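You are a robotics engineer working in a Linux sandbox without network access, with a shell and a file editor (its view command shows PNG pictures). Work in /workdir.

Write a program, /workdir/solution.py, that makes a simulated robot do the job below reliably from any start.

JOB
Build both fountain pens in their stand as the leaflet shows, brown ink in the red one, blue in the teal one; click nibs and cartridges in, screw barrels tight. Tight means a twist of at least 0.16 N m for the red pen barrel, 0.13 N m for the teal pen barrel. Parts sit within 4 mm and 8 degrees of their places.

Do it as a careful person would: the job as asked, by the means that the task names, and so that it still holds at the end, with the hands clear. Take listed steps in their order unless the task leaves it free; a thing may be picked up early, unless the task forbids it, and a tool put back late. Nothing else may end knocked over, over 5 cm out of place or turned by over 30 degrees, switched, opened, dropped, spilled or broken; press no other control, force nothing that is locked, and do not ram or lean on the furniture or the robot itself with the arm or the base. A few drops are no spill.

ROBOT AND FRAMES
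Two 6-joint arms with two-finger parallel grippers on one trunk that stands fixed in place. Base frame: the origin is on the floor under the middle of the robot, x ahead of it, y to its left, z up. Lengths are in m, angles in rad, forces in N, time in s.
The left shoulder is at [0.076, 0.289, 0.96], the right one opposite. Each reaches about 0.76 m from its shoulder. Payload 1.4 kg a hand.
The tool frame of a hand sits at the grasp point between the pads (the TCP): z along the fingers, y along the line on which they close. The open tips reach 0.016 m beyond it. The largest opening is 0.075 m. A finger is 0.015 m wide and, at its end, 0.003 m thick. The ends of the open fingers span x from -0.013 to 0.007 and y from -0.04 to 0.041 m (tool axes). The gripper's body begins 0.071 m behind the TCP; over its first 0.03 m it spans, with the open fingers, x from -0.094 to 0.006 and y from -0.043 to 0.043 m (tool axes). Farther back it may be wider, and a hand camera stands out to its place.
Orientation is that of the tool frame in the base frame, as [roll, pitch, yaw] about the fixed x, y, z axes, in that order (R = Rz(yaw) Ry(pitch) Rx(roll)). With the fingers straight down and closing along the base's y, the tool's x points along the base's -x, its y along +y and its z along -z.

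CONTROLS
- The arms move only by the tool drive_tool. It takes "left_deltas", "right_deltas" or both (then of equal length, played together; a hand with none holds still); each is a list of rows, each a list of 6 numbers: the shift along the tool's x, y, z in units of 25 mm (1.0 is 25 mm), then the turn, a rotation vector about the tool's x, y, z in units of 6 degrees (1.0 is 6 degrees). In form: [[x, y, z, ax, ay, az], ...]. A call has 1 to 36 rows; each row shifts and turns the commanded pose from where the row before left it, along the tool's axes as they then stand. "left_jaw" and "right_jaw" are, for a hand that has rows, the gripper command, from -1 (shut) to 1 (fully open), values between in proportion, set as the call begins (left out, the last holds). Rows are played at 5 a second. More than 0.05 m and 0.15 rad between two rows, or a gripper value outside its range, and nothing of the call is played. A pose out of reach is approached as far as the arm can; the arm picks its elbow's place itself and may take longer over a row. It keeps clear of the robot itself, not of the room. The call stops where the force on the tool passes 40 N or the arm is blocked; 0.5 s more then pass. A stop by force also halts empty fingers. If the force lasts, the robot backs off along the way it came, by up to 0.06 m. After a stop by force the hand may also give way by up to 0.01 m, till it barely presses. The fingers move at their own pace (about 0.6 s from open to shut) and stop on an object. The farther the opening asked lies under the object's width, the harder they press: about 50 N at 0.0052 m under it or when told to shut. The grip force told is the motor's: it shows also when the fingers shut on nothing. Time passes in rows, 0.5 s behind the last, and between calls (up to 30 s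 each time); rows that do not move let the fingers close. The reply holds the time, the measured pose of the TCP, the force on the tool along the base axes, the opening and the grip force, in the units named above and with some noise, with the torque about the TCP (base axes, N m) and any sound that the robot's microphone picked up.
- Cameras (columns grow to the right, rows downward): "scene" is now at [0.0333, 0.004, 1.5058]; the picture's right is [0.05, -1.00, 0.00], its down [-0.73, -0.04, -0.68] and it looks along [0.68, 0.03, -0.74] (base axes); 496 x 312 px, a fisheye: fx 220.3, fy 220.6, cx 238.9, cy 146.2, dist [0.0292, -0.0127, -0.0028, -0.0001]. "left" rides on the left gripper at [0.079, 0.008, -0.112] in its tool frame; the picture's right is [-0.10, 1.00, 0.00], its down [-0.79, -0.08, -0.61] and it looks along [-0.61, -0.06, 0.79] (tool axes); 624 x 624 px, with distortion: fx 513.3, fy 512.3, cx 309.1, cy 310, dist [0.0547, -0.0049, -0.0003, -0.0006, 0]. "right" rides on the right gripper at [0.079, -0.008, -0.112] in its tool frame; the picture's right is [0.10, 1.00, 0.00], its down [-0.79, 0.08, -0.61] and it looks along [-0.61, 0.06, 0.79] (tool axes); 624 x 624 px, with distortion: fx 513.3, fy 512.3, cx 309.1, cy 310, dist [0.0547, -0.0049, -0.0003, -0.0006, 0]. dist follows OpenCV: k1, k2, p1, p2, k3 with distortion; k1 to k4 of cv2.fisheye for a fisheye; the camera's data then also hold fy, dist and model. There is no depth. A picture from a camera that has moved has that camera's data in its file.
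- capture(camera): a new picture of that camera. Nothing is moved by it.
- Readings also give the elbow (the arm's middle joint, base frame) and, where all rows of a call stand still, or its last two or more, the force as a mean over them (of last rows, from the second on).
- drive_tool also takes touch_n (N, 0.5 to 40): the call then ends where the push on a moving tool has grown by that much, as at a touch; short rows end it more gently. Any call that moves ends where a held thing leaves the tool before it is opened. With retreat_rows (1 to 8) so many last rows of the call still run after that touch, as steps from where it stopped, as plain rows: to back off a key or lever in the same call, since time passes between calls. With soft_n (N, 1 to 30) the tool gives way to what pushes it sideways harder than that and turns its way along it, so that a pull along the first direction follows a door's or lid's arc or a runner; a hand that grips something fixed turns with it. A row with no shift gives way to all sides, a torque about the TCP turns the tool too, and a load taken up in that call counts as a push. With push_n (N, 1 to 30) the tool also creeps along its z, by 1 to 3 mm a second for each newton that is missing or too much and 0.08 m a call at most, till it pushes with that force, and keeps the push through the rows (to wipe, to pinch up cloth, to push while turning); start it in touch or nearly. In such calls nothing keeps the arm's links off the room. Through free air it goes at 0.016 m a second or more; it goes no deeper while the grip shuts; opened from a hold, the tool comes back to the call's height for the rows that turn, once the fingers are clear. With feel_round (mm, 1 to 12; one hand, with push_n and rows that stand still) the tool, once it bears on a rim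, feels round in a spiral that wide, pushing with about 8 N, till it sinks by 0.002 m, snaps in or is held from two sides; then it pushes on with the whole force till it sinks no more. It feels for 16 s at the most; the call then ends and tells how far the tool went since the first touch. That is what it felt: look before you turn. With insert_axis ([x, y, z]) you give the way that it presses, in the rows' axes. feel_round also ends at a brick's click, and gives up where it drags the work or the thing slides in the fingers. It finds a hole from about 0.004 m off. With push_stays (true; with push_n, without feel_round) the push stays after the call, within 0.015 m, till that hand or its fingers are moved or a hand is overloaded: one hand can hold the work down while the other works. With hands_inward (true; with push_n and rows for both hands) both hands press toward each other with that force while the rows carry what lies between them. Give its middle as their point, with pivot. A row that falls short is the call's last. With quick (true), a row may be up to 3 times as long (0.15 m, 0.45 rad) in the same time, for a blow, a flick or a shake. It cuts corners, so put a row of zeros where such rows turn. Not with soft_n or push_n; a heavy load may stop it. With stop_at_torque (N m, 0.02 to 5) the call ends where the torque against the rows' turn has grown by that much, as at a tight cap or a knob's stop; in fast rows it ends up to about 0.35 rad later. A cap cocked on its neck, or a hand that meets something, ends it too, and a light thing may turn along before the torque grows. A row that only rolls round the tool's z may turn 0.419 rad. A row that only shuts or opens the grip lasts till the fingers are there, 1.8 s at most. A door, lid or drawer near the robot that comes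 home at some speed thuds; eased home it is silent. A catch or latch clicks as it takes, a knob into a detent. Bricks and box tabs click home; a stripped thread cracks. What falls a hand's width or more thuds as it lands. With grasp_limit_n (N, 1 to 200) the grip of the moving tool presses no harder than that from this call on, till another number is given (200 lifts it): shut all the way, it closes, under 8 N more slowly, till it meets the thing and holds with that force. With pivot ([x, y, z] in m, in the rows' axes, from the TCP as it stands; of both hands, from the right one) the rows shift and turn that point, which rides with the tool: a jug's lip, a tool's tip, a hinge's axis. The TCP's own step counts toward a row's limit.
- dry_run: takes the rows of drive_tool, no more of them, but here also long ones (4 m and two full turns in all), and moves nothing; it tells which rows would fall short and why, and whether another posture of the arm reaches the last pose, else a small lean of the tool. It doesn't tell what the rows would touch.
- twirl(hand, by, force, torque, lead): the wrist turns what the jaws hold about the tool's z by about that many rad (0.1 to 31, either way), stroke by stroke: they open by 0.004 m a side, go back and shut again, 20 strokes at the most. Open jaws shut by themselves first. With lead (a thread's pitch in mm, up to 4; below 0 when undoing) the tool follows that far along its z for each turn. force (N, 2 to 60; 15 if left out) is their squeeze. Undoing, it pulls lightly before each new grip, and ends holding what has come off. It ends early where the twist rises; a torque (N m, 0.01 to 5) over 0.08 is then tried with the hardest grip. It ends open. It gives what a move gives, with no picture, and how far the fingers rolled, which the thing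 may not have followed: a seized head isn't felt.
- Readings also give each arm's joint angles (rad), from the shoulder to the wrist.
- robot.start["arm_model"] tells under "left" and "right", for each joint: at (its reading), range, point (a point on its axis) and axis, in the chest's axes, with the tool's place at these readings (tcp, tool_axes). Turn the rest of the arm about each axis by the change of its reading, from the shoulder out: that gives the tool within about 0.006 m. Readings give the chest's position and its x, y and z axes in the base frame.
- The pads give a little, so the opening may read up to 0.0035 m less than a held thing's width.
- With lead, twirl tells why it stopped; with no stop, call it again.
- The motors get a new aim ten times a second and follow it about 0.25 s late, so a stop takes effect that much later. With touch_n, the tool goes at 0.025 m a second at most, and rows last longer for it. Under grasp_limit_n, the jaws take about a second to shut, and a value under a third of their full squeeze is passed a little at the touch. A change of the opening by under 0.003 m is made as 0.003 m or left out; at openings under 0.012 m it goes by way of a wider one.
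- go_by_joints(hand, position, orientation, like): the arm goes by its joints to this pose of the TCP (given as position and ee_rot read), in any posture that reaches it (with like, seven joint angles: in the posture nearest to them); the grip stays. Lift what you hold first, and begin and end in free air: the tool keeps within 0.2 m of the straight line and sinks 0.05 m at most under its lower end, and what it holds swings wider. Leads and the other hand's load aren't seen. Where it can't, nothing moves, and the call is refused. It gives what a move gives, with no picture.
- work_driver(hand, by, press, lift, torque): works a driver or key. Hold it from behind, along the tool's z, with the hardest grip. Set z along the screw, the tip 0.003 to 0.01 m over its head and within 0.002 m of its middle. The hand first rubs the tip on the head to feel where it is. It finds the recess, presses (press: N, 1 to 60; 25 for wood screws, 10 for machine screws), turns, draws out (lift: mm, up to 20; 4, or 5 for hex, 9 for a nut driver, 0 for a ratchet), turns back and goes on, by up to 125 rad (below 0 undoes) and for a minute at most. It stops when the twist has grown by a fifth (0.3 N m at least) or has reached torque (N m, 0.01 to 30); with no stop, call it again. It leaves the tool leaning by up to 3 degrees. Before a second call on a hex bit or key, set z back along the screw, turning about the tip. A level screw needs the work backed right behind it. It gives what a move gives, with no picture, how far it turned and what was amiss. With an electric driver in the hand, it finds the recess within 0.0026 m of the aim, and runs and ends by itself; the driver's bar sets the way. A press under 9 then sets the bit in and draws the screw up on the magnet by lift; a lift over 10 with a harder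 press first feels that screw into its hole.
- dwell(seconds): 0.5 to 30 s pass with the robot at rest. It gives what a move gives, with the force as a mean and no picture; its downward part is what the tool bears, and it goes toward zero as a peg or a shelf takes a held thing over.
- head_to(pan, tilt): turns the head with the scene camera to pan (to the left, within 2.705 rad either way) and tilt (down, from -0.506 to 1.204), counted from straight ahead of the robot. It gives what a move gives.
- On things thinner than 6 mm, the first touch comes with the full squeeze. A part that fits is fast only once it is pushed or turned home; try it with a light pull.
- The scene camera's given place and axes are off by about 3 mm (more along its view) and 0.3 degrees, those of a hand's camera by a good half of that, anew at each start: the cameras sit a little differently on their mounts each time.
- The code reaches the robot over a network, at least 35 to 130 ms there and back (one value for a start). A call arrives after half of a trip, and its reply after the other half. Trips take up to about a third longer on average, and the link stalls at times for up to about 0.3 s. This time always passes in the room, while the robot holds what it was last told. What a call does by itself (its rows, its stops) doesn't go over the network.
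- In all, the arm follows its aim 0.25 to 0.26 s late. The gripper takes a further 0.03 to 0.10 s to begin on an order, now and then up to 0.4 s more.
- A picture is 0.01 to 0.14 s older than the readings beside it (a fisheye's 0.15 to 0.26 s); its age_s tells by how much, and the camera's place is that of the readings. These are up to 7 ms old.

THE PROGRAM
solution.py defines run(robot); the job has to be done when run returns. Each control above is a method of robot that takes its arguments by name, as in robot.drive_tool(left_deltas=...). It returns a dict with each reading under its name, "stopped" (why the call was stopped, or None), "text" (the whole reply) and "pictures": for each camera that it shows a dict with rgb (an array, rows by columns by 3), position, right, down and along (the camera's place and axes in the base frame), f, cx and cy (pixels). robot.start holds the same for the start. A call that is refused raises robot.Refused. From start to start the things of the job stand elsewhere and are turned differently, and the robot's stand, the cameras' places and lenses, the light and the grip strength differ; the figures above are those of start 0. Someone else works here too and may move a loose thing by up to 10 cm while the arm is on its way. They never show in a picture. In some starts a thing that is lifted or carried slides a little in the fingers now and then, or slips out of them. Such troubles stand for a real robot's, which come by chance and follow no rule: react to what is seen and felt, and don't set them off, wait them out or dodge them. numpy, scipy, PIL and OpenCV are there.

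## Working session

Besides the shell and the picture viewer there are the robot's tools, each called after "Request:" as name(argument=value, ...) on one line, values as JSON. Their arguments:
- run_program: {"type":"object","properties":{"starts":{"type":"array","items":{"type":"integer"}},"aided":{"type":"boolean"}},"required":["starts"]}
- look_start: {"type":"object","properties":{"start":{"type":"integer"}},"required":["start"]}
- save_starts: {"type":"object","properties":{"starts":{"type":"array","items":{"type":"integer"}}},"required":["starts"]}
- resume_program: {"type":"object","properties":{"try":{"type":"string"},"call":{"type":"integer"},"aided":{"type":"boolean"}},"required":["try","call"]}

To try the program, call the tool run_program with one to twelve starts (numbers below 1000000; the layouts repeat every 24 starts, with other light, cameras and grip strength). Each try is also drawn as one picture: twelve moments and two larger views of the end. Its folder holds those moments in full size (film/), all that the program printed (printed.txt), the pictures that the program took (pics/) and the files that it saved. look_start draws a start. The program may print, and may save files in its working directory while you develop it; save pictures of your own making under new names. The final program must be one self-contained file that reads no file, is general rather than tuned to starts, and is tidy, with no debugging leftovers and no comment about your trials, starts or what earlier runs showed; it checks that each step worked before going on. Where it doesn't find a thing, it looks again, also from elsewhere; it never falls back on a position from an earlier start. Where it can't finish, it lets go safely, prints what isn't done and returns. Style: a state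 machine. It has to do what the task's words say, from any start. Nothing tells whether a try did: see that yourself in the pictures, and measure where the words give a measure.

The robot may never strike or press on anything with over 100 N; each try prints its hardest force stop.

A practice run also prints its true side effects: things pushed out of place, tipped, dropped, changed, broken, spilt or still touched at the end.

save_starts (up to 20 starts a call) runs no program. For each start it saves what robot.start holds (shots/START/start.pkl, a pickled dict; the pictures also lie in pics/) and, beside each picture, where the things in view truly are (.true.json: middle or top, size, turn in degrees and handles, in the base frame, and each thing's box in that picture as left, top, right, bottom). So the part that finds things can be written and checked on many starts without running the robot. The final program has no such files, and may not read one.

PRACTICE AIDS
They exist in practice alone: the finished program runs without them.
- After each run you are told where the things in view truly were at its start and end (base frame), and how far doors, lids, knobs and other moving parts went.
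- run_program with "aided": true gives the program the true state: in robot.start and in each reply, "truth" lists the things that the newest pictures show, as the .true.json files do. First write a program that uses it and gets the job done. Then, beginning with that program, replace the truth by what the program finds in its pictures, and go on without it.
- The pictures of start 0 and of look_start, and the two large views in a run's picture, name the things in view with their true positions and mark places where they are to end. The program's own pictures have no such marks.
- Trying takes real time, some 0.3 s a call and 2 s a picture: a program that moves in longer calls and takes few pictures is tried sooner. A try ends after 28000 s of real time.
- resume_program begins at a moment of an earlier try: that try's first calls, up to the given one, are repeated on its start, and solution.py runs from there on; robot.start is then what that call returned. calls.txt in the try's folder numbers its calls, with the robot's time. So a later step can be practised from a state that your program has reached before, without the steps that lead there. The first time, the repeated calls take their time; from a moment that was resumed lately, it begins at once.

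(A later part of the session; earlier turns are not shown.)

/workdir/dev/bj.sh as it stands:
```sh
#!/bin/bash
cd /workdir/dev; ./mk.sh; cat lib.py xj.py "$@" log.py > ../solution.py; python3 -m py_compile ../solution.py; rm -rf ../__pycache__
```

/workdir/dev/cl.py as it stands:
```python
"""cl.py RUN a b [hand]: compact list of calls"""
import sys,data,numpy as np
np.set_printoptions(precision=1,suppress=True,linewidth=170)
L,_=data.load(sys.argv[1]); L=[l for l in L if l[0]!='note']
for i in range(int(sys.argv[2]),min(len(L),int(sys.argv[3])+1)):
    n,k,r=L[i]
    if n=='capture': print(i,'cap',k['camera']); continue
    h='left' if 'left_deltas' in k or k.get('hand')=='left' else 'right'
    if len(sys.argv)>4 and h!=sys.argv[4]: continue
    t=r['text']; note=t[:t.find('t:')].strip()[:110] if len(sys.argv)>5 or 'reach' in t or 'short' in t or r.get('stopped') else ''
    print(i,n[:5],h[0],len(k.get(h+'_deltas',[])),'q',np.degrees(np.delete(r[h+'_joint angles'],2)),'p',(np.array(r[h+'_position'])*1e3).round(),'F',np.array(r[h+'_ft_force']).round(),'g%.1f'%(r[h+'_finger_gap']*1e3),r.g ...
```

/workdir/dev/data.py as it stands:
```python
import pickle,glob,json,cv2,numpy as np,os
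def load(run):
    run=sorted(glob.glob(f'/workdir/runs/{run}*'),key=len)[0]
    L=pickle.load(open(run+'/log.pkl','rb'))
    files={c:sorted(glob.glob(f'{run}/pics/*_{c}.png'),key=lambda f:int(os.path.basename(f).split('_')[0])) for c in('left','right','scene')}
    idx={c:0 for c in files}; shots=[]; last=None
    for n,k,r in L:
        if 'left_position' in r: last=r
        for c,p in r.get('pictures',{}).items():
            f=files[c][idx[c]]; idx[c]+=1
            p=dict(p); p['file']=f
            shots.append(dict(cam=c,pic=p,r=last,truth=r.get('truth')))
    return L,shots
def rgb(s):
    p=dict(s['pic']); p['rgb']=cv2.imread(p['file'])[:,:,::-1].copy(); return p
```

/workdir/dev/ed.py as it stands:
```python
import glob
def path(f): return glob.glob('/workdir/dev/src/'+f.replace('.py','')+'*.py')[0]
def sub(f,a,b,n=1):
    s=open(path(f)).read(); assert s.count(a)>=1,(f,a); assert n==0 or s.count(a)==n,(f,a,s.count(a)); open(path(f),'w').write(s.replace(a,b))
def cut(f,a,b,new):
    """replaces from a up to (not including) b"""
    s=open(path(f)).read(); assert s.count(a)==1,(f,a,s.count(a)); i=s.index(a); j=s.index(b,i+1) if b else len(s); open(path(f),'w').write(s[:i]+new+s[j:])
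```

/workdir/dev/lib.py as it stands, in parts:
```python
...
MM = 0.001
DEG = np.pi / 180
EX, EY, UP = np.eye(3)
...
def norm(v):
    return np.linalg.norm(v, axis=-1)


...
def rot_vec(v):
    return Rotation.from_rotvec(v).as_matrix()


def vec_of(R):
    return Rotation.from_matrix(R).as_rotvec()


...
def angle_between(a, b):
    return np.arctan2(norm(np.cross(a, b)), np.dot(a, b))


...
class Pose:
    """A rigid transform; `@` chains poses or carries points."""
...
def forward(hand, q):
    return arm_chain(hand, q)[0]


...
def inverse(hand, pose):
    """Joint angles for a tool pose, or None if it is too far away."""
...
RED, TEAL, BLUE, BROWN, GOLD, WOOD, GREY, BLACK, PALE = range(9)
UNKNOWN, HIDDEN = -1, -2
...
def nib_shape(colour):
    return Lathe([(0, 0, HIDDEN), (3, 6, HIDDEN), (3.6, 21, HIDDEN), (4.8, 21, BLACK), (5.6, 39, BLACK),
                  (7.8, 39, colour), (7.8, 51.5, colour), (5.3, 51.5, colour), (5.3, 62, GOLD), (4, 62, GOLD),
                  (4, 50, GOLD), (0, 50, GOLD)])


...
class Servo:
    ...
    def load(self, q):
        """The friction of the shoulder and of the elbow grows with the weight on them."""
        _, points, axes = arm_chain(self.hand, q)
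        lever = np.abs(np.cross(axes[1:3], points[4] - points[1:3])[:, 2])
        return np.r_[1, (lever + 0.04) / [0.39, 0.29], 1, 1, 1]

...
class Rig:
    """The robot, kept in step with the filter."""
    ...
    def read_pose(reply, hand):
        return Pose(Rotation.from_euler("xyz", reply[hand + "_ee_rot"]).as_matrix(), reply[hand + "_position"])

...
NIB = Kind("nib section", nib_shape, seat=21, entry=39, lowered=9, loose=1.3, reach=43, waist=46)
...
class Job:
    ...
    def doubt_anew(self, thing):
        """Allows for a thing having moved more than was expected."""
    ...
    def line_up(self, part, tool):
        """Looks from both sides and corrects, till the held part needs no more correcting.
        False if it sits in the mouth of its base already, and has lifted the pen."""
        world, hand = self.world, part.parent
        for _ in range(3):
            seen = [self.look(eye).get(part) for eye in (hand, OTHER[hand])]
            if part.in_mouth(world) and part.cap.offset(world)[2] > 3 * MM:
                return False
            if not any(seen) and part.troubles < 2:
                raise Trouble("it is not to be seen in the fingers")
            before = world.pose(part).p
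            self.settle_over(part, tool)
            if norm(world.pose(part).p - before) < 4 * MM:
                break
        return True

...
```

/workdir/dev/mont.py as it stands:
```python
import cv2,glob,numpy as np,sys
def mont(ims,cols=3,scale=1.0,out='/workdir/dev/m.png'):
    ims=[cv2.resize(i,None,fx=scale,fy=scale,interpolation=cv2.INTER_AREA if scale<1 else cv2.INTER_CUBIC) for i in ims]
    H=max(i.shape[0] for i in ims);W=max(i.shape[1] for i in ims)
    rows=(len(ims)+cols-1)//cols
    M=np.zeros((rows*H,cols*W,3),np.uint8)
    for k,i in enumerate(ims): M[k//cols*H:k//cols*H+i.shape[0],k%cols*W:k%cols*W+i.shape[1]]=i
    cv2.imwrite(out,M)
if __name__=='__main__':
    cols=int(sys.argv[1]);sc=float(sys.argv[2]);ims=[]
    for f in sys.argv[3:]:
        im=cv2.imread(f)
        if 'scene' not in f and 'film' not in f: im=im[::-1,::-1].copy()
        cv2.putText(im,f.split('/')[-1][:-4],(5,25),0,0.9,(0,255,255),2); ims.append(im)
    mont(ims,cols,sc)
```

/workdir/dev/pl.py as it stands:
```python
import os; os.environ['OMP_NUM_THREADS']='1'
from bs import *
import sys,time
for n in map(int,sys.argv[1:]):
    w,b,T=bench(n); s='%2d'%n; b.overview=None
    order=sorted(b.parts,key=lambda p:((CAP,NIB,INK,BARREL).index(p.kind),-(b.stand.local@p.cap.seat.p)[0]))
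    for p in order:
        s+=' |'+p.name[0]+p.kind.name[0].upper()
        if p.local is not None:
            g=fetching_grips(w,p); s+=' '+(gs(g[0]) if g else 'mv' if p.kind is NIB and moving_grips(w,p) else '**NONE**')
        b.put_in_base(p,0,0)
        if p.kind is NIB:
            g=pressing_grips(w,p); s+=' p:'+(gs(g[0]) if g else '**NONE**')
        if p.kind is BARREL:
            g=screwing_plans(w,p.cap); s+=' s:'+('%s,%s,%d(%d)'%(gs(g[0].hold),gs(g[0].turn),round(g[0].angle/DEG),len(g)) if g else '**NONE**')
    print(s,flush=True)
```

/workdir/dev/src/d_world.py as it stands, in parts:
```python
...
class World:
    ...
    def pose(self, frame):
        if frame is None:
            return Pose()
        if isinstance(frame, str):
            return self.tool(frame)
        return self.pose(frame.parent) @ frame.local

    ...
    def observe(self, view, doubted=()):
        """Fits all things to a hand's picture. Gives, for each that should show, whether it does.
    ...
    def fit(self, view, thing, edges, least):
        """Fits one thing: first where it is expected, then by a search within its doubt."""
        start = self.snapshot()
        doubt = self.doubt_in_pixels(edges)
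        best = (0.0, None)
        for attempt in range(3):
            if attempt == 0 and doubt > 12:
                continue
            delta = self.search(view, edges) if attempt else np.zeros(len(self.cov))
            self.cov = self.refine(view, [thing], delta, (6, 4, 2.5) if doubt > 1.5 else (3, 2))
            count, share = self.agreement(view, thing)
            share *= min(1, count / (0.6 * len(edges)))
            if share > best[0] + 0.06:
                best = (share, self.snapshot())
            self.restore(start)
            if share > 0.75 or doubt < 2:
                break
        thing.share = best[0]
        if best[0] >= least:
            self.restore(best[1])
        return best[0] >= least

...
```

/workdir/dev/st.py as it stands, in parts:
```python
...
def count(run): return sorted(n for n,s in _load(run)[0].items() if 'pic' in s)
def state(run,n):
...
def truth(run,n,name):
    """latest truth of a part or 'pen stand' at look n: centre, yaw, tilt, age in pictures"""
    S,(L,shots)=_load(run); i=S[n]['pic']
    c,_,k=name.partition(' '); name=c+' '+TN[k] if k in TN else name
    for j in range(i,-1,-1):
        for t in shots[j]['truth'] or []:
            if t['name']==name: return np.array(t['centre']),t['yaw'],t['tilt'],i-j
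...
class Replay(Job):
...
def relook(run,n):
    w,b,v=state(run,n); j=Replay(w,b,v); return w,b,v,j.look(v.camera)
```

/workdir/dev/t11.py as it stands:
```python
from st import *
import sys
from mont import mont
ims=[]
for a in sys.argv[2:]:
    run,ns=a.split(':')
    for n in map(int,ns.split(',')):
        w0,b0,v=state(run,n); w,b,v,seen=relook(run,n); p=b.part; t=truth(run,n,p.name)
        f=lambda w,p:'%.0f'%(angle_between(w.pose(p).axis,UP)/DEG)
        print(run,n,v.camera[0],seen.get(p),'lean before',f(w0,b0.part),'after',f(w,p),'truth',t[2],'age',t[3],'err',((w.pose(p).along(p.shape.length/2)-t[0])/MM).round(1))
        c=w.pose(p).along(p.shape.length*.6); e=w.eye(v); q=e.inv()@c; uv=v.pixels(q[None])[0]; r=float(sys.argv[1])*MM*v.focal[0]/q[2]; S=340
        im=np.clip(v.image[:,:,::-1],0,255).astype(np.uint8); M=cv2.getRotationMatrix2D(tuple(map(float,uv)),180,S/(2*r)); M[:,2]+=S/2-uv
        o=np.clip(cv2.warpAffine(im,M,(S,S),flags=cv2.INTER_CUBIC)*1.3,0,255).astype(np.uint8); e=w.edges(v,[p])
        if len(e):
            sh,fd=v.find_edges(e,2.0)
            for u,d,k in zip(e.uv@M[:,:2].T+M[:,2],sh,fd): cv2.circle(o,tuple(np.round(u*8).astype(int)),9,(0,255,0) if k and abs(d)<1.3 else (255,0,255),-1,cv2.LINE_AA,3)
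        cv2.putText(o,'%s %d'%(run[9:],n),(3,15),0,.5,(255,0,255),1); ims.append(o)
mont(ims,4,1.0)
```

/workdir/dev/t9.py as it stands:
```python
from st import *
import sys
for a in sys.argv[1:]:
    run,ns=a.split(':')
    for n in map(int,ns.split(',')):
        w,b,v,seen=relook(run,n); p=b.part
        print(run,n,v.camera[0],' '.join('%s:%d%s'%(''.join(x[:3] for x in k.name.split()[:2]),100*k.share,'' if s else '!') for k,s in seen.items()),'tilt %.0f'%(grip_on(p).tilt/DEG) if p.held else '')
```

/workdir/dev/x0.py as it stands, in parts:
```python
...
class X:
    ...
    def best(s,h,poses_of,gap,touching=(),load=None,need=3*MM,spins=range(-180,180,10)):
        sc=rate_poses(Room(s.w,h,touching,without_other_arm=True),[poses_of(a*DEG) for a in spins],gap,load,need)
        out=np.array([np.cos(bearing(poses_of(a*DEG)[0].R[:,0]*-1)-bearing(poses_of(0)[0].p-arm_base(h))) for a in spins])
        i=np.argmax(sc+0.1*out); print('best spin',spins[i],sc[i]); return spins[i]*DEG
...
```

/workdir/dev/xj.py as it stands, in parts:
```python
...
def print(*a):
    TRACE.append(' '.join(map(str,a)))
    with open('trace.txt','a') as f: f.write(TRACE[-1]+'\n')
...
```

```bash
cd /workdir/dev; cat > e32.py <<'E'
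from ed import *
sub('b2','''(5.3, 62, GOLD), (4, 62, GOLD),
                  (4, 50, GOLD), (0, 50, GOLD)])''','''(5.3, 62, GOLD), (4, 62, HIDDEN),
                  (4, 50, HIDDEN), (0, 50, HIDDEN)])''')
E
python3 e32.py && ./bj.sh; python3 t11.py 28 029_start7:67,68,69,70 029_start17:55,56,58,33 029_start0:53,54,55 029_start3:27; cat > t12.py <<'E'
from st import *
for run,n,name in (('029_start0',54,'teal nib section'),('029_start3',77,'holder1'),('029_start3',77,'holder0')):
    w,b,v=state(run,n); j=Replay(w,b,v); t=b.N[name]; j.doubt_anew(t); print(name,t.parent and t.parent.name,w.pose(t).p,angle_between(w.pose(t).axis,UP)/DEG, t.parent and angle_between(w.pose(t.parent).axis,UP)/DEG)
    s=w.observe(v,[t]); print({k.name:(x,round(k.share,2)) for k,x in s.items()})
E
python3 t12.py; grep -n "" ../runs/029_start0/trace.txt | sed -n '/look 48 /,/look 55 /p' | cut -c1-150
```

```text
029_start7 67 l False lean before 90 after 89 truth 90 age 0 err [-1.   1.4  0.2]
029_start7 68 l False lean before 1 after 1 truth 1 age 0 err [ 1.1  2.6 -0.6]
029_start7 69 r False lean before 1 after 1 truth 1 age 0 err [ 0.2  3.9 -1.4]
029_start7 70 l False lean before 2 after 2 truth 2 age 0 err [ 0.7  3.  -1. ]
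029_start17 55 l False lean before 89 after 89 truth 90 age 0 err [-2.9  2.8  0.7]
029_start17 56 l False lean before 1 after 2 truth 2 age 0 err [-2.6  0.7  2.2]
029_start17 58 l False lean before 3 after 3 truth 3 age 0 err [-2.6  0.3  1.7]
029_start17 33 r True lean before 6 after 6 truth 3 age 0 err [-0.5  1.7  0.1]
029_start0 53 l True lean before 3 after 1 truth 0 age 0 err [ 1.9  6.2 -0.2]
029_start0 54 r False lean before 4 after 4 truth 0 age 0 err [ 2.3  6.1 -1.3]
029_start0 55 r False lean before 4 after 4 truth 0 age 0 err [-0.2  5.3 -1.4]
029_start3 27 l True lean before 0 after 1 truth 2 age 0 err [ 2.8  3.5 -1.1]
teal nib section teal cap [ 0.57 -0.02  0.77] 2.300849304488267 2.300849304488267
{'teal barrel': (np.True_, np.float64(0.59)), 'stand': (np.True_, np.float64(0.97)), 'teal cap': (np.True_, np.float64(0.74)), 'red nib section': (np.True_, np.float64(0.79)), 'teal nib section': (np.True_, np.float64(0.76)), 'holder': (np.True_, np.float64(1.0)), 'red cap': (np.True_, np.float64(1.0)), 'brown cartridge': (np.True_, np.float64(1.0)), 'blue cartridge': (np.True_, np.float64(0.85))}
holder1 None [0.35 0.21 0.74] 2.06650979206622e-07 None
{'teal barrel': (np.True_, np.float64(0.72)), 'holder': (np.False_, np.float64(0.41)), 'brown cartridge': (False, 0.0)}
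holder0 None [ 0.35 -0.17  0.74] 7.573050096953489e-08 None
{'teal barrel': (np.True_, np.float64(0.72)), 'holder': (np.True_, np.float64(0.92)), 'brown cartridge': (np.True_, np.float64(0.94))}
96:  look 48 l d [ 0.5 -0.7 -0.7] teanib:79 teacap:66
97:  look 49 r d [-0.7 -0.5  0.2] teabar:71 redbar:93 sta:96 teacap:70 rednib:81 redcap:96 hol:100 brocar:100 blucar:85 teanib:100
98:lined 0.31 [-2.72 -2.91 53.38]
99:  look 50 l d [ 0.7  0.  -0.6] teanib:78 teacap:60
100:  look 51 r d [-1.   0.1  0.1] teabar:70 redbar:95 teacap:83 sta:98 rednib:79 redcap:96 hol:100 brocar:100 blucar:85 teanib:94
101:lined 0.43 [-2.57 -3.32 52.88]
102:  look 52 r d [-1.   0.   0.3] teabar:70 sta:96 teacap:86 hol:100 brocar:100 blucar:85
103:lowered [-0.32 -0.74  8.93] None True
104:== check teal nib section  call 248 t 363 cpu 20
105:  look 53 l d [ 0.6  0.5 -1.9] sta:86 teanib:61 rednib:29 teacap:84 redcap:79
106:  look 54 r d [-1.1  0.2  0. ] teabar:78 sta:96 teanib:17 teacap:67 rednib:82 hol:100 redcap:100 brocar:86 blucar:80
107:check teal nib section [ 0.42  0.58 -0.52]
108:== press teal nib section  call 250 t 363 cpu 21
109:  look 55 r d [-1.2 -0.  -0.5] sta:84 teanib:22 rednib:81 teacap:77 redcap:86
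```

```bash
cd /workdir/dev; python3 - <<'E'
from ed import *
sub('d_','return best[0] >= least','return bool(best[0] >= least)')
E
./bj.sh; python3 t11.py 28 029_start7:67,68,69,70 029_start17:55,56,58,33 029_start0:53,54,55 029_start3:27;  python3 t9.py 029_start7:67,68,69,70 029_start17:55,56,58 029_start3:77
```

```text
029_start7 67 l False lean before 90 after 89 truth 90 age 0 err [-1.   1.4  0.2]
029_start7 68 l False lean before 1 after 1 truth 1 age 0 err [ 1.1  2.6 -0.6]
029_start7 69 r False lean before 1 after 1 truth 1 age 0 err [ 0.2  3.9 -1.4]
029_start7 70 l False lean before 2 after 2 truth 2 age 0 err [ 0.5  3.  -1.3]
029_start17 55 l False lean before 89 after 89 truth 90 age 0 err [-2.9  2.8  0.7]
029_start17 56 l False lean before 1 after 2 truth 2 age 0 err [-2.6  0.7  2.2]
029_start17 58 l False lean before 3 after 3 truth 3 age 0 err [-2.6  0.3  1.7]
029_start17 33 r True lean before 6 after 6 truth 3 age 0 err [-0.5  1.7  0.1]
029_start0 53 l True lean before 3 after 1 truth 0 age 0 err [ 1.9  6.2 -0.2]
029_start0 54 r True lean before 4 after 2 truth 0 age 0 err [ 0.6  6.3 -1. ]
029_start0 55 r True lean before 4 after 1 truth 0 age 0 err [-1.   5.5 -1.7]
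029_start3 27 l True lean before 0 after 1 truth 2 age 0 err [ 2.8  3.5 -1.1]
029_start7 67 l rednib:34! sta:96 tilt -55
029_start7 68 l redbar:87 sta:85 teanib:97 hol:100 rednib:34! redcap:53 blucar:92 teacap:100 tilt -55
029_start7 69 r sta:100 redbar:93 redcap:83 teanib:95 teacap:73 hol:100 rednib:45! tilt -55
029_start7 70 l redbar:85 sta:93 teanib:84 hol:100 blucar:92 rednib:59! redcap:58 teacap:87 tilt -55
029_start17 55 l teabar:97 sta:98 redcap:50 rednib:53! hol:80 tilt -55
029_start17 56 l sta:90 teanib:97 rednib:14! redcap:50 redbar:64 teabar:75 teacap:100 tilt -55
029_start17 58 l sta:94 teanib:100 redcap:54! rednib:14! teabar:60 redbar:79 teacap:100 tilt -55
029_start3 77 l teabar:74 hol:92 brocar:96 
```

View /workdir/dev/m.png

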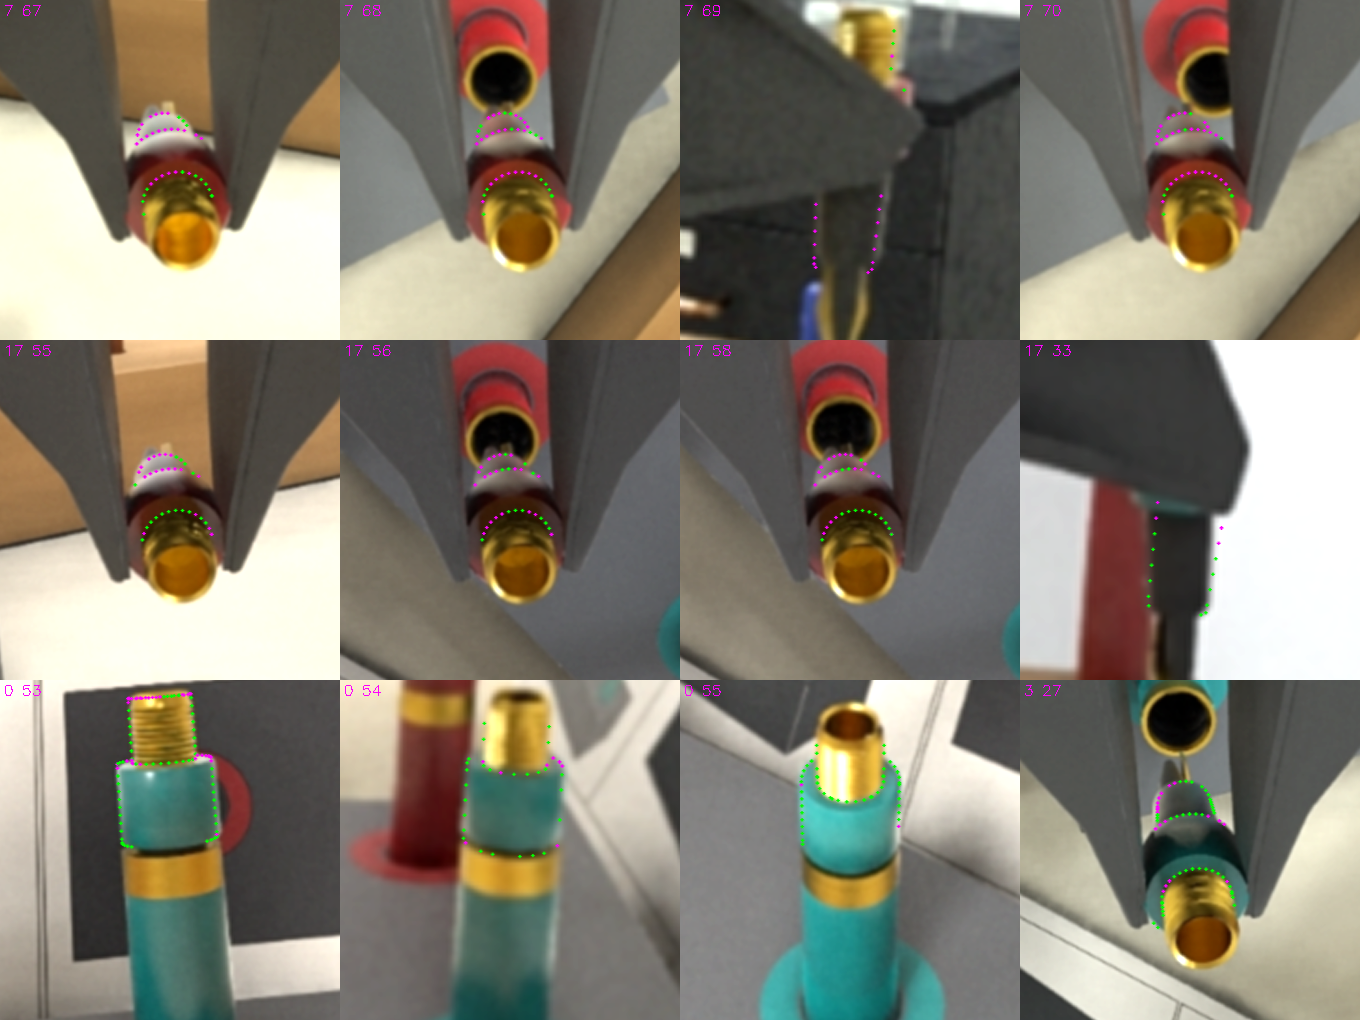

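```bash
cd /workdir/dev; python3 - <<'E'
from ed import *
sub('b2','''(4, 62, HIDDEN),
                  (4, 50, HIDDEN), (0, 50, HIDDEN)])''','''(4, 62, GOLD),
                  (4, 50, GOLD), (0, 50, GOLD)])''')
sub('j_','if not any(seen) and part.troubles < 2:','if not any(seen) and part.troubles < 1:')
E
./bj.sh; cat > t13.py <<'E'
from st import *
import collections,sys
R=collections.defaultdict(list)
for run in sys.argv[1:]:
    for n in count(run):
        w,b,v=state(run,n); p=b.part
        if p is None or p.local is None or p.kind is not NIB: continue
        w,b,v,seen=relook(run,n); p=b.part; t=truth(run,n,p.name)
        key='own' if p.parent==v.camera else 'helper' if p.held else 'lying' if p.parent is None else 'in'
        if p in seen: R[key].append((seen[p],p.share,abs(angle_between(w.pose(p).axis,UP)/DEG-t[2]) if t and t[3]==0 and seen[p] else 0))
for k,a in R.items(): a=np.array(a,float); print(k,len(a),'seen %.2f'%a[:,0].mean(),'share',np.percentile(a[:,1],[10,50,90]),'lean err',np.percentile(a[:,2],[50,90,100]))
E
python3 t13.py 029_start0 029_start17 029_start3 029_start7; python3 pl.py 0 17 | cut -c1-420
```

```text
lying 27 seen 1.00 share [0.65 0.73 0.83] lean err [0.5  0.9  2.19]
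own 77 seen 0.47 share [0.45 0.64 0.79] lean err [0.   1.35 9.04]
helper 44 seen 0.91 share [0.55 0.68 0.93] lean err [ 0.98  3.14 17.31]
in 42 seen 1.00 share [0.71 0.83 0.9 ] lean err [0.65 1.57 2.58]
 0 |rC l30/0 |tC r30/0 |rN mv p:l30/320 |tN l60/352 p:r30/30 |bC l40/280 |bC r40/40 |rB l30/0 s:l-28/90,r80/90,80(20) |tB r40/0 s:r-36/270,l80/0,40(20)
17 |tC l40/310 |rC l30/0 |tN l70/0 p:l20/0 |rN r-75/188 p:l20/330 |bC l20/0 |bC l30/300 |tB l40/340 s:l71/330,r80/100,30(6) |rB l30/0 s:l71/310,r65/100,40(20)
```

Request:
run_program(starts=[3,12,19,11], aided=true)

```text
start 3: the program ran to its end; ended at 2138 s after 1033 calls; force stops 0; side effects: none; picture: runs/030_start3/film.png
truly, at the start (base frame, m): pen stand middle [0.38, 0.07, 0.756], turned -37.0 degrees; red desk pen cap middle [0.369, 0.207, 0.794], turned -2.0 degrees; teal desk pen cap middle [0.376, -0.172, 0.794], turned 6.0 degrees; red nib section middle [0.492, -0.282, 0.748], turned -32.0 degrees; brown ink cartridge middle [0.327, -0.177, 0.793], turned 6.0 degrees; red pen barrel middle [0.419, 0.206, 0.823], turned -2.0 degrees; teal nib section middle [0.426, -0.082, 0.748], turned -70.0 degrees; blue ink cartridge middle [0.319, 0.209, 0.793], turned -2.0 degrees; teal pen barrel middle [0.426, -0.166, 0.823], turned 6.0 degrees; pen part holder middle [0.352, -0.175, 0.772], turned 6.0 degrees; pen part holder middle [0.344, 0.208, 0.772], turned -2.0 degrees; pen leaflet middle [0.604, 0.02, 0.873], turned -89.0 degrees
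truly, at the end (base frame, m): pen stand middle [0.38, 0.07, 0.756], turned -37.0 degrees; teal desk pen cap middle [0.415, 0.043, 0.778], turned 28.0 degrees; red nib section middle [0.344, 0.097, 0.8], turned -117.0 degrees; red pen barrel middle [0.344, 0.097, 0.857], turned -24.0 degrees; teal nib section middle [0.415, 0.043, 0.8], turned -146.0 degrees; teal pen barrel middle [0.415, 0.043, 0.857], turned -58.0 degrees; pen part holder middle [0.344, 0.208, 0.772], turned -2.0 degrees; pen part holder middle [0.352, -0.175, 0.772], turned 6.0 degrees
0 troubles; Both pens are built.

start 12: the program ran to its end; ended at 1879 s after 970 calls; force stops 0; side effects: none; picture: runs/030_start12/film.png
truly, at the start (base frame, m): pen stand middle [0.399, 0.052, 0.756], turned 131.0 degrees; red desk pen cap middle [0.387, 0.23, 0.794], turned 8.0 degrees; teal desk pen cap middle [0.401, -0.131, 0.794], turned 9.0 degrees; red nib section middle [0.552, -0.168, 0.748], turned -75.0 degrees; brown ink cartridge middle [0.351, -0.14, 0.793], turned 9.0 degrees; red pen barrel middle [0.436, 0.237, 0.823], turned 8.0 degrees; teal nib section middle [0.427, 0.309, 0.748], turned -18.0 degrees; blue ink cartridge middle [0.337, 0.223, 0.793], turned 8.0 degrees; teal pen barrel middle [0.45, -0.123, 0.823], turned 9.0 degrees; pen part holder middle [0.376, -0.136, 0.772], turned 9.0 degrees; pen part holder middle [0.362, 0.226, 0.772], turned 8.0 degrees; pen leaflet middle [0.62, 0.079, 0.873], turned -91.0 degrees
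truly, at the end (base frame, m): pen stand middle [0.399, 0.051, 0.756], turned 131.0 degrees; red desk pen cap middle [0.429, 0.017, 0.778], turned 2.0 degrees; teal desk pen cap middle [0.37, 0.085, 0.778], turned -33.0 degrees; red nib section middle [0.429, 0.017, 0.8], turned -177.0 degrees; red pen barrel middle [0.429, 0.017, 0.857], turned 38.0 degrees; teal nib section middle [0.369, 0.085, 0.8], turned -126.0 degrees; teal pen barrel middle [0.369, 0.085, 0.857], turned -68.0 degrees; pen part holder middle [0.363, 0.227, 0.772], turned 8.0 degrees; pen part holder middle [0.376, -0.136, 0.772], turned 10.0 degrees
1 troubles; Both pens are built.

start 19: the program ran to its end; ended at 493 s after 334 calls; force stops 0; side effects: none; picture: runs/030_start19/film.png
truly, at the start (base frame, m): pen stand middle [0.45, 0.055, 0.756], turned 77.0 degrees; red desk pen cap middle [0.523, 0.32, 0.794], turned 11.0 degrees; teal desk pen cap middle [0.484, -0.123, 0.794], turned 6.0 degrees; red nib section middle [0.625, -0.132, 0.748], turned -178.0 degrees; brown ink cartridge middle [0.434, -0.128, 0.793], turned 6.0 degrees; teal nib section middle [0.584, 0.066, 0.748], turned 67.0 degrees; blue ink cartridge middle [0.474, 0.31, 0.793], turned 11.0 degrees; teal pen barrel middle [0.533, -0.117, 0.823], turned 6.0 degrees; pen part holder middle [0.459, -0.125, 0.772], turned 6.0 degrees; pen part holder middle [0.499, 0.315, 0.772], turned 11.0 degrees; pen leaflet middle [0.724, 0.1, 0.873], turned -90.0 degrees
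truly, at the end (base frame, m): pen stand middle [0.45, 0.055, 0.756], turned 77.0 degrees; red desk pen cap middle [0.44, 0.01, 0.778], turned 12.0 degrees; teal desk pen cap middle [0.461, 0.098, 0.778], turned -23.0 degrees; red nib section middle [0.353, 0.016, 0.748], turned 137.0 degrees; red pen barrel middle [0.572, 0.329, 0.823], turned 11.0 degrees; teal nib section middle [0.461, 0.098, 0.8], turned 56.0 degrees; teal pen barrel middle [0.533, -0.116, 0.823], turned 6.0 degrees; pen part holder middle [0.499, 0.315, 0.772], turned 11.0 degrees; pen part holder middle [0.459, -0.125, 0.772], turned 6.0 degrees
36 troubles; Not done: red nib section, brown cartridge, red barrel, blue cartridge, teal barrel

start 11: the program ran to its end; ended at 1953 s after 1128 calls; force stops 0; side effects: none; picture: runs/030_start11/film.png
truly, at the start (base frame, m): pen stand middle [0.578, 0.021, 0.756], turned 47.0 degrees; teal desk pen cap middle [0.441, -0.101, 0.794], turned -43.0 degrees; red nib section middle [0.494, 0.112, 0.748], turned 128.0 degrees; brown ink cartridge middle [0.405, -0.066, 0.793], turned -43.0 degrees; red pen barrel middle [0.72, 0.168, 0.823], turned -25.0 degrees; teal nib section middle [0.446, 0.007, 0.748], turned 16.0 degrees; teal pen barrel middle [0.478, -0.135, 0.823], turned -43.0 degrees; pen part holder middle [0.423, -0.084, 0.772], turned -43.0 degrees
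truly, at the end (base frame, m): pen stand middle [0.578, 0.021, 0.756], turned 47.0 degrees; teal desk pen cap middle [0.348, 0.089, 0.748], turned -135.0 degrees; red nib section middle [0.548, -0.012, 0.8], turned 69.0 degrees; red pen barrel middle [0.548, -0.012, 0.857], turned -40.0 degrees; teal pen barrel middle [0.477, -0.135, 0.823], turned -43.0 degrees; pen part holder middle [0.423, -0.083, 0.772], turned -43.0 degrees
10 troubles; Not done: blue cartridge, teal barrel
```

```bash
cd /workdir/dev; cp -r src src_030; ./tr.sh 030_start19 260 | head -40; echo; ./tr.sh 030_start11 260 | head -60
```

```text
pick teal cap @8 #1
insert teal cap @24 #5 ; lined 0.7 [-5.5 3.5 43] ; lined 0.8 [-5.4 3.0 41 ] ; lo [0.7 0.5 3.9] - T ; ck [ 0.0 -0.2 -0.5]
pick red cap @66 #12
insert red cap @93 #16 ; lined 0.6 [ 2.2 5.0 37] ; lined 0.6 [ 2.4 4.8 38] ; lo [ 0.9 -0.1 4.0] - T ; ck [0.2 0.1 0.4]
pick teal nib @128 #23
insert teal nib @145 #27
lay teal nib @145 #27
pick teal nib @158 #29
insert teal nib @173 #33 ; lined 0.2 [-0.7 4.6 51] ; lined 0.5 [-0.7 6.7 55] ; lined 0.4 [-0.3 5.9 55] ; lo [-1.2 -2.4 8.9] T T ; ck [-0.0 0.0 0.2]
press teal nib @203 #42 5 9* ; ck [-0.1 0.5 0.1]
pick red nib @223 #46
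insert red nib @245 #50
lay red nib @245 #50 ; !the right arm finds no free way
insert red nib @254 #50
lay red nib @254 #50 ; !the right arm finds no free way
insert red nib @256 #50
lay red nib @256 #50 ; !the right arm finds no free way
insert red nib @258 #50
lay red nib @258 #50 ; !the right arm finds no free way
insert red nib @260 #50
lay red nib @260 #50 ; !the right arm finds no free way
insert red nib @262 #50
lay red nib @262 #50 ; !the right arm finds no free way
insert red nib @264 #50
lay red nib @264 #50 ; !the right arm finds no free way
insert red nib @266 #50
lay red nib @266 #50 ; !the right arm finds no free way
insert red nib @268 #50
lay red nib @268 #50 ; !the right arm finds no free way
   (x27 more)
finish red nib @322 #50
set_down red nib @322 #50 ; Not done: red nib, brown ink, red barrel, blue ink, teal barrel

pick teal cap @8 #1
insert teal cap @23 #5 ; lined 0.6 [-1.0 5.4 39] ; lined 0.5 [-0.9 4.9 39] ; lo [-1.2 -0.1 1.1] - T ; ck [ 0.3 -0.5 0.4]
pick red cap @47 #12
insert red cap @63 #16 ; lined 0.3 [-0.1 4.3 37] ; lined 0.3 [-0.1 4.4 37] ; lo [1.4 0.8 4.5] - T ; ck [0.6 0.2 0.3]
pick teal nib @84 #22
insert teal nib @99 #26
lay teal nib @99 #26
pick teal nib @112 #28
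insert teal nib @126 #32 ; lined 0.5 [-1.4 3.1 54] ; lined 0.5 [-1.2 2.8 54] ; lo [ 0.6 -1.3 7.5] T T ; ck [ 0.0 -0.0 0.9]
press teal nib @159 #39 5 9 13* ; ck [-0.1 -0.1 -1.4]
pick red nib @182 #43
insert red nib @199 #47
lay red nib @199 #47
pick red nib @211 #49
insert red nib @228 #53 ; lined 0.5 [-2.0 4.4 54] ; lined 0.4 [-1.8 4.2 55] ; lo [-0.1 -0.2 10] T T ; ck [ 0.1 -0.4 0.9]
press red nib @253 #60 5 9 13 16* ; ck [-0.1 0.2 -0.5 ]
pick blue ink @287 #64
insert blue ink @299 #68 ; lined 0.5 [-0.9 2.2 22] ; lined 0.6 [-1.6 4.4 28 ] ; lined 0.5 [-1.0 3.7 28] ; lo [-0.3 0.9 10] T T ; lo [1.6 0.8 10] T T
press blue ink @334 #78 5 9 13 ; pull 7.8 8.2 ; !it did not click under 13 N ; ck [0.2 0.3 4.0 ]
press blue ink @362 #80 5 9 13 ; pull 12 4.3 ; !it did not click under 13 N ; ck [0.1 0.3 2.9]
press blue ink @407 #87 5 9 13 ; pull 8.7 7.2 ; !it did not click under 13 N ; ck [0.1 0.2 3.0]
press blue ink @449 #93 5 9 13 ; pull 11 7.0 ; !it did not click under 13 N ; ck [0.2 0.3 2.9]
press blue ink @491 #99 5 ; !the left arm was stopped (stopped in row 4 (left hand): the arm was blocked; the commanded pose is now the measured one) ; ck [0.2 0.3 3.0]
press blue ink @520 #103 ; !the left arm does not reach that far ; ck [0.1 0.3 3.0 ]
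press blue ink @544 #107 5 9 13 ; pull 10 8.4 ; !it did not click under 13 N ; ck [0.1 0.2 3.4]
press blue ink @597 #114 5 9 13 ; pull 11 4.6 ; !it did not click under 13 N ; ck [0.1 0.3 2.9]
press blue ink @642 #121 5 ; !the left arm was stopped (stopped in row 4 (left hand): the arm was blocked; the commanded pose is now the measured one)
lay blue ink @670 #124
set_down blue ink @670 #124
pick brown ink @675 #124
insert brown ink @691 #128 ; lined 1.0 [-3.9 1.1 25] ; lined 1.2 [-4.5 0.8 25] ; lo [-1.6 -1.7 10] T T ; lo [-1.0 -0.9 7.5] T T
press brown ink @741 #136 5 9 13 16 16 19 19 ; pull -16 36 ; !it did not click under 19 N ; ck [ 0.1 -0.2 4.0]
press brown ink @774 #138 5 9 13* ; ck [-0.0 -0.1 0.1 ]
pick red barrel @794 #142
insert red barrel @807 #146 ; lined 0.6 [-0.1 2.5 53] ; lined 0.7 [ 0.1 2.8 53] ; lo [ 1.1 -1.8 11] T T ; ck [0.0 0.3 5.8]
hold red barrel @843 #152 ; plan right -28 270 59 92 340 64 70
reach red barrel @863 #155 8 6 10 9 9 13 10 10 18 12 12 16 12 14 13 24 28 27 36 38 ; The red barrel took a twist of 0.26 N m. ; ck [-0.3 0.7 0.9]
finish  @1054 #181 ; Not done: blue ink, teal barrel
```

```bash
cd /workdir/dev; grep -l "push_n" *.py | head; python3 cl.py 030_start11 334 345 | cut -c1-150;  python3 cl.py 030_start11 505 514 | cut -c1-150; grep -n "^press\|^pull" ../runs/030_start11/trace.txt | sed -n '8,40p' | cut -c1-60 | paste - - - -
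```

```text
x5.py
334 cap right
335 drive l 7 q [ 20.8  60.4  48.2  36.6  76.1 -13.2] p [611.  58. 849.] F [ 6. -1. 12.] g6.1  
336 drive l 3 q [ 20.9  60.4  48.3  36.8  76.5 -13.2] p [610.  58. 848.] F [ 1.  1. 15.] g6.1  
337 drive l 3 q [ 21.   60.4  48.8  36.4  76.6 -13.2] p [610.  58. 847.] F [ 1.  0. 19.] g6.1  
338 drive l 6 q [ 20.9  60.5  47.9  36.6  76.2 -13.1] p [612.  57. 850.] F [1. 1. 1.] g6.1  
339 drive l 4 q [ 20.9  60.8  45.4  39.2  76.2 -13.2] p [612.  57. 858.] F [ 0.  0. -4.] g6.1  
340 drive r 19 q [ 15.   34.8  91.   18.3  56.7 -33.4] p [ 532. -100.  877.] F [10.  2. -2.] g74.9  
341 go_by r 0 q [ 15.   34.9  91.   18.2  56.5 -33.5] p [532. -99. 877.] F [ 0. -1. -1.] g74.9  
342 cap right
343 drive l 4 q [ 21.   60.1  47.5  37.5  76.5 -13. ] p [611.  57. 855.] F [11. -4.  0.] g6.1  
344 drive l 2 q [ 21.   60.4  47.1  37.9  76.3 -13.1] p [611.  57. 854.] F [ 2. -1. -1.] g6.1  
345 drive l 2 q [ 21.   60.4  47.   37.9  76.4 -13.1] p [611.  57. 854.] F [-1.  0. -1.] g23.0  
505 drive l 2 q [ 28.   48.   80.1   3.8 110.3  20.8] p [604.  59. 845.] F [-0.  0.  0.] g6.1  
506 drive l 7 q [ 28.4  52.   70.1  14.7 111.   20.6] p [608.  55. 844.] F [-9.  5.  7.] g6.1  
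507 drive l 4 q [ 28.3  51.9  70.1  14.5 110.9  20.7] p [609.  55. 845.] F [-2. -0.  2.] g6.1  
508 go_by l 0 q [ 28.3  51.9  70.   14.4 110.9  20.8] p [609.  55. 846.] F [-2.  1.  2.] g6.1  
509 drive l 2 q [ 28.3  51.9  70.   14.5 110.9  20.8] p [609.  55. 846.] F [-2.  2. -0.] g6.1  
510 drive l 2 q [ 28.3  51.8  70.   14.5 110.9  20.8] p [609.  55. 846.] F [-1.  1. -1.] g23.0  
511 drive l 9 q [ 30.3  41.4  80.9  14.4 112.9  22.7] p [572.  57. 879.] F [ 9. -4. -1.] g23.0  
512 drive l 36 q [-20.9  -0.5 101.9  65.   88.9 -20.9] p [323. 413. 991.] F [6. 1. 3.] g23.0  
513 drive l 6 q [-28.1  -6.3 104.8  72.5  85.3 -27.7] p [ 270.  420. 1001.] F [5. 2. 2.] g23.0  
514 go_by l 0 q [-28.1  -6.2 104.8  72.5  85.4 -27.8] p [ 270.  420. 1001.] F [ 0.  0. -1.] g23.0  
151:press 5 [ 5.9 -1.  12.4] 	152:press 9 [ 1.3  0.9 14.7] 	153:press 13 [ 1.   0.2 19. ] 	155:pull 7.848298251624586 8.189275867648615
166:press 5 [-8.7  4.1  7. ] 	167:press 9 [-7.9  4.  11.3] 	168:press 13 [-9.2  5.3 15. ] 	172:pull 11.762760793385118 4.349680535981393
183:press 5 [-8.1  3.7  6.5] 	184:press 9 [-5.4  3.1  9.9] 	185:press 13 [-9.1  5.2 13.5] 	188:pull 8.735529282650644 7.152786138984846
199:press 5 [-11.    4.2   5.6] 	200:press 9 [-4.4  2.4 11.7] 	201:press 13 [-10.5   4.2  15.1] 	204:pull 11.390593269065107 7.044217168445277
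215:press 5 [-9.2  5.2  7.4] 	236:press 5 [-11.    4.6   5.8] 	237:press 9 [-6.8  2.8 11.5] 	238:press 13 [-9.2  4.5 13.3] 
242:pull 10.114924633907728 8.409348850060283	253:press 5 [-8.3  4.4  7.6] 	254:press 9 [-7.7  4.9 11.3] 	255:press 13 [-8.1  3.8 14.9] 
259:pull 10.903656439636421 4.59307507289497	270:press 5 [-8.6  4.9  7. ] 	295:press 5 [ 4.8  2.8 11.4] 	296:press 9 [ 1.1 -1.1 12.8] 
297:press 13 [ 0.6  0.5 17.4] 	298:press 16 [ 2.3  2.  21.1] 	299:press 16.5 [-3.9 -1.7 19. ] 	300:press 19 [-4.2 -1.2 21.9] 
301:press 19.5 [-2.7 -1.3 21.7] 			
```

```bash
cd /workdir/dev; cat > lag.py <<'E'
"""lag.py RUN.. : lag of the aim at the end of calls"""
from st import *
import sys
def lags(run):
    L=pickle.load(open(f'/workdir/runs/{run}/log.pkl','rb')); aim={}; out=[]; t=0
    for i,(n,k,r) in enumerate(L):
        if n=='go_by_joints': aim[k['hand']]=forward(k['hand'],np.delete(k['like'],2))
        if n=='drive_tool':
            h='left' if 'left_deltas' in k else 'right'
            if h in aim:
                a0=aim[h]
                for row in k[h+'_deltas']: aim[h]=aim[h]@Pose(rot_vec(np.array(row[3:])*6*DEG),np.array(row[:3])*.025)
                T=Rig.read_pose(r,h); q=np.delete(r[h+'_joint angles'],2); qa=inverse(h,aim[h])
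                out.append((i,len(k[h+'_deltas']),norm(aim[h].p-T.p)/MM,norm(vec_of(aim[h].R@T.R.T))/DEG,norm(aim[h].p-a0.p)/MM,None if qa is None else ((qa-q)/DEG).round(),r['stopped'],r['t']-t,np.array(r[h+'_ft_force']).round(),r.get('heard')))
                if r['stopped'] or 'out of reach' in r['text']: del aim[h]
        t=r.get('t',t)
    return out
if __name__=='__main__':
  for run in sys.argv[2:]:
    for o in lags(run):
        if o[2]>float(sys.argv[1]) or o[6]: print(run[4:],o[0],'rows',o[1],'lag %.0f mm %.0f deg step %.0f'%o[2:5],o[5],'BLOCK' if o[6] else '','%.1fs'%o[7],o[8],o[9] or '')
E
python3 lag.py 85 030_start11 029_start0 029_start17; cat x5.py | head -40
```

```text
start11 176 rows 3 lag 93 mm 14 deg step 34 [ 0.  6.  2.  6. -0.  1.]  1.2s [ 2. -0. 13.] 
start11 177 rows 3 lag 107 mm 15 deg step 16 [ 0.  7.  3.  5. -0.  1.]  1.2s [-1.  1. 15.] snap
start11 281 rows 3 lag 105 mm 16 deg step 27 [ 0.  7.  3.  5. -0.  1.]  1.2s [-0. -1. 16.] 
start11 282 rows 3 lag 106 mm 14 deg step 13 [ 0.  8.  4.  2. -0.  1.]  1.1s [-5.  3. 19.] snap
start11 336 rows 3 lag 94 mm 14 deg step 33 [1. 5. 4. 5. 3. 0.]  1.2s [ 1.  1. 15.] 
start11 337 rows 3 lag 109 mm 15 deg step 16 [ 1.  7.  4.  5.  3. -0.]  1.2s [ 1.  0. 19.] 
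start11 376 rows 4 lag 100 mm 16 deg step 37 [ 0.  6.  2.  9. -1.  0.]  1.4s [-8.  4. 11.] 
start11 377 rows 3 lag 111 mm 16 deg step 13 [ 0.  7.  3.  7. -2.  0.]  1.2s [-9.  5. 15.] 
start11 419 rows 4 lag 96 mm 16 deg step 37 [ 0.  6.  2.  9. -1.  1.]  1.3s [-5.  3. 10.] 
start11 420 rows 3 lag 107 mm 16 deg step 14 [ 0.  6.  3.  7. -2.  1.]  1.2s [-9.  5. 14.] 
start11 465 rows 3 lag 91 mm 15 deg step 33 [-0.  6.  1.  7.  0.  1.]  1.2s [-4.  2. 12.] 
start11 466 rows 3 lag 106 mm 16 deg step 17 [-0.  7.  3.  6.  1.  0.]  1.2s [-10.   4.  15.] 
start11 507 rows 4 lag 101 mm 16 deg step 37 [ 0.  6.  2.  9. -1.  0.] BLOCK 1.8s [-2. -0.  2.] 
start11 564 rows 3 lag 92 mm 15 deg step 32 [0. 6. 1. 7. 1. 1.]  1.2s [-7.  3. 12.] 
start11 565 rows 3 lag 107 mm 16 deg step 17 [0. 7. 3. 6. 2. 1.]  1.2s [-9.  4. 13.] 
start11 611 rows 4 lag 100 mm 16 deg step 37 [ 0.  6.  2.  9. -1.  1.]  1.4s [-8.  5. 11.] 
start11 612 rows 3 lag 111 mm 16 deg step 13 [ 0.  7.  2.  7. -3.  1.]  1.1s [-8.  4. 15.] 
start11 662 rows 4 lag 102 mm 17 deg step 37 [ 0.  6.  2.  9. -1.  0.] BLOCK 1.9s [-0. -0.  3.] 
start11 744 rows 3 lag 102 mm 16 deg step 26 [ 0.  6.  4.  6. -1.  1.]  1.2s [ 1.  0. 17.] 
start11 745 rows 3 lag 109 mm 17 deg step 10 [ 0.  8.  4.  6. -1.  1.]  1.2s [ 2.  2. 21.] 
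start11 746 rows 9 lag 111 mm 17 deg step 0 [ 0.  8.  4.  6. -1.  1.]  2.4s [-4. -2. 19.] 
start11 747 rows 3 lag 107 mm 13 deg step 18 [ 0.  8.  4.  1. -2.  1.]  1.1s [-4. -1. 22.] 
start11 748 rows 9 lag 108 mm 14 deg step 0 [ 0.  8.  4.  2. -2.  1.]  2.4s [-3. -1. 22.] 
start11 789 rows 3 lag 98 mm 16 deg step 26 [-0.  7.  2.  7.  0.  1.]  1.2s [-5. -3. 15.] snap
start0 318 rows 3 lag 94 mm 14 deg step 34 [0. 5. 3. 6. 2. 0.]  1.2s [ 0. -0. 12.] snap
start0 361 rows 3 lag 97 mm 15 deg step 25 [ 0.  7.  2.  6. -4.  1.]  1.2s [-5.  3. 15.] 
start0 362 rows 3 lag 107 mm 15 deg step 12 [ 0.  8.  3.  4. -5.  1.]  1.2s [-7.  6. 17.] 
start0 363 rows 11 lag 103 mm 15 deg step 0 [ 0.  7.  3.  4. -6.  1.]  2.8s [-7.  6. 17.] snap
start0 423 rows 3 lag 99 mm 16 deg step 27 [ 0.  6.  3.  7. -3.  1.]  1.2s [ 0. -0. 15.] snap
start17 270 rows 3 lag 91 mm 14 deg step 24 [ 0.  6.  4.  5. -0.  1.]  1.2s [-0.  1. 16.] snap
def main(robot):
    x=X(robot); x.setup(); rig,w=x.rig,x.w; h='left'; sv,arm=rig.servos[h],w.arms[h]
    p=np.array([0.52,-0.125,TABLE]); tip=np.array([.007,0,.016])
    for t in range(30,60,2):
        R=tool_axes(bearing(p-arm_base(h)),t*DEG); goal=Pose(R,p-R@tip)
        if joint_margin(arm.read_joints(goal.shifted(.05*UP)))>0.12 and joint_margin(arm.read_joints(goal))>0.12: break
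    print('tilt',t,norm((p-arm_base(h))[:2]))
    rig.jaw(h,0.06)
    print(rig.travel(h,goal.shifted(0.09*UP),0.01)); x.look(h,'far'); rig.jaw(h,0)
    def down():
        rig.slide(h,goal.shifted(0.012*UP)); rig.slide(h,goal.shifted(-0.002*UP),free=False); x.say(h,'touch',goal,tip)
    def lag():
        a,b=forward(h,sv.aim),forward(h,rig.joints(h)); print('      lag',round(norm(a.p-b.p)/MM),round(norm(vec_of(a.R@b.R.T))/DEG,1),((sv.aim-rig.joints(h))/DEG).round(1))
    def sync():
        T=forward(h,arm.read_joints(goal.shifted(0.04*UP)))
        try:
            rig.take(robot.go_by_joints(hand=h,position=T.p.tolist(),orientation=Rotation.from_matrix(T.R).as_euler('xyz').tolist())); sv.aim=inverse(h,T)
        except robot.Refused as e: print('refused',e); sv.aim=rig.joints(h).copy(); rig.slide(h,goal.shifted(0.04*UP))
        x.say(h,'sync',goal,tip)
    def ff(F):
        ok=rig.send(h,[q+rig.load_lead(h,q,tip,-F*UP)],rest=2); x.say(h,'ff %g'%F,goal,tip); lag(); return ok
    def push(F,n=15,**k):
        ax=(forward(h,sv.aim).R.T@-UP).tolist()
        try: r=rig.take(robot.drive_tool(left_deltas=[REST_ROW]*n,push_n=F,insert_axis=ax,**k))
        except robot.Refused as e: print('refused',e); return
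        x.say(h,'push %g'%F,goal,tip); print('     ',r['t'],r['stopped'],r.get('left_mean force'),[l for l in r['text'].split('\n') if not l.startswith(('left_','right_','chest','head','t:'))])
    down(); q=rig.joints(h).copy()
    for F in(8,12,14,16,17,18,19,20,21,22,24,26,28):
        if not ff(F): break
    sync(); down()
    push(28,25); push(28,25); push(28,25)
    rig.take(robot.dwell(seconds=1)); x.say(h,'dwell',goal,tip)
    sync(); down(); q=rig.joints(h).copy()
    ff(14); push(28,25); push(28,25,push_stays=True); push(28,25,push_stays=True)
    rig.take(robot.dwell(seconds=1)); x.say(h,'dwell',goal,tip)
    sync()
```

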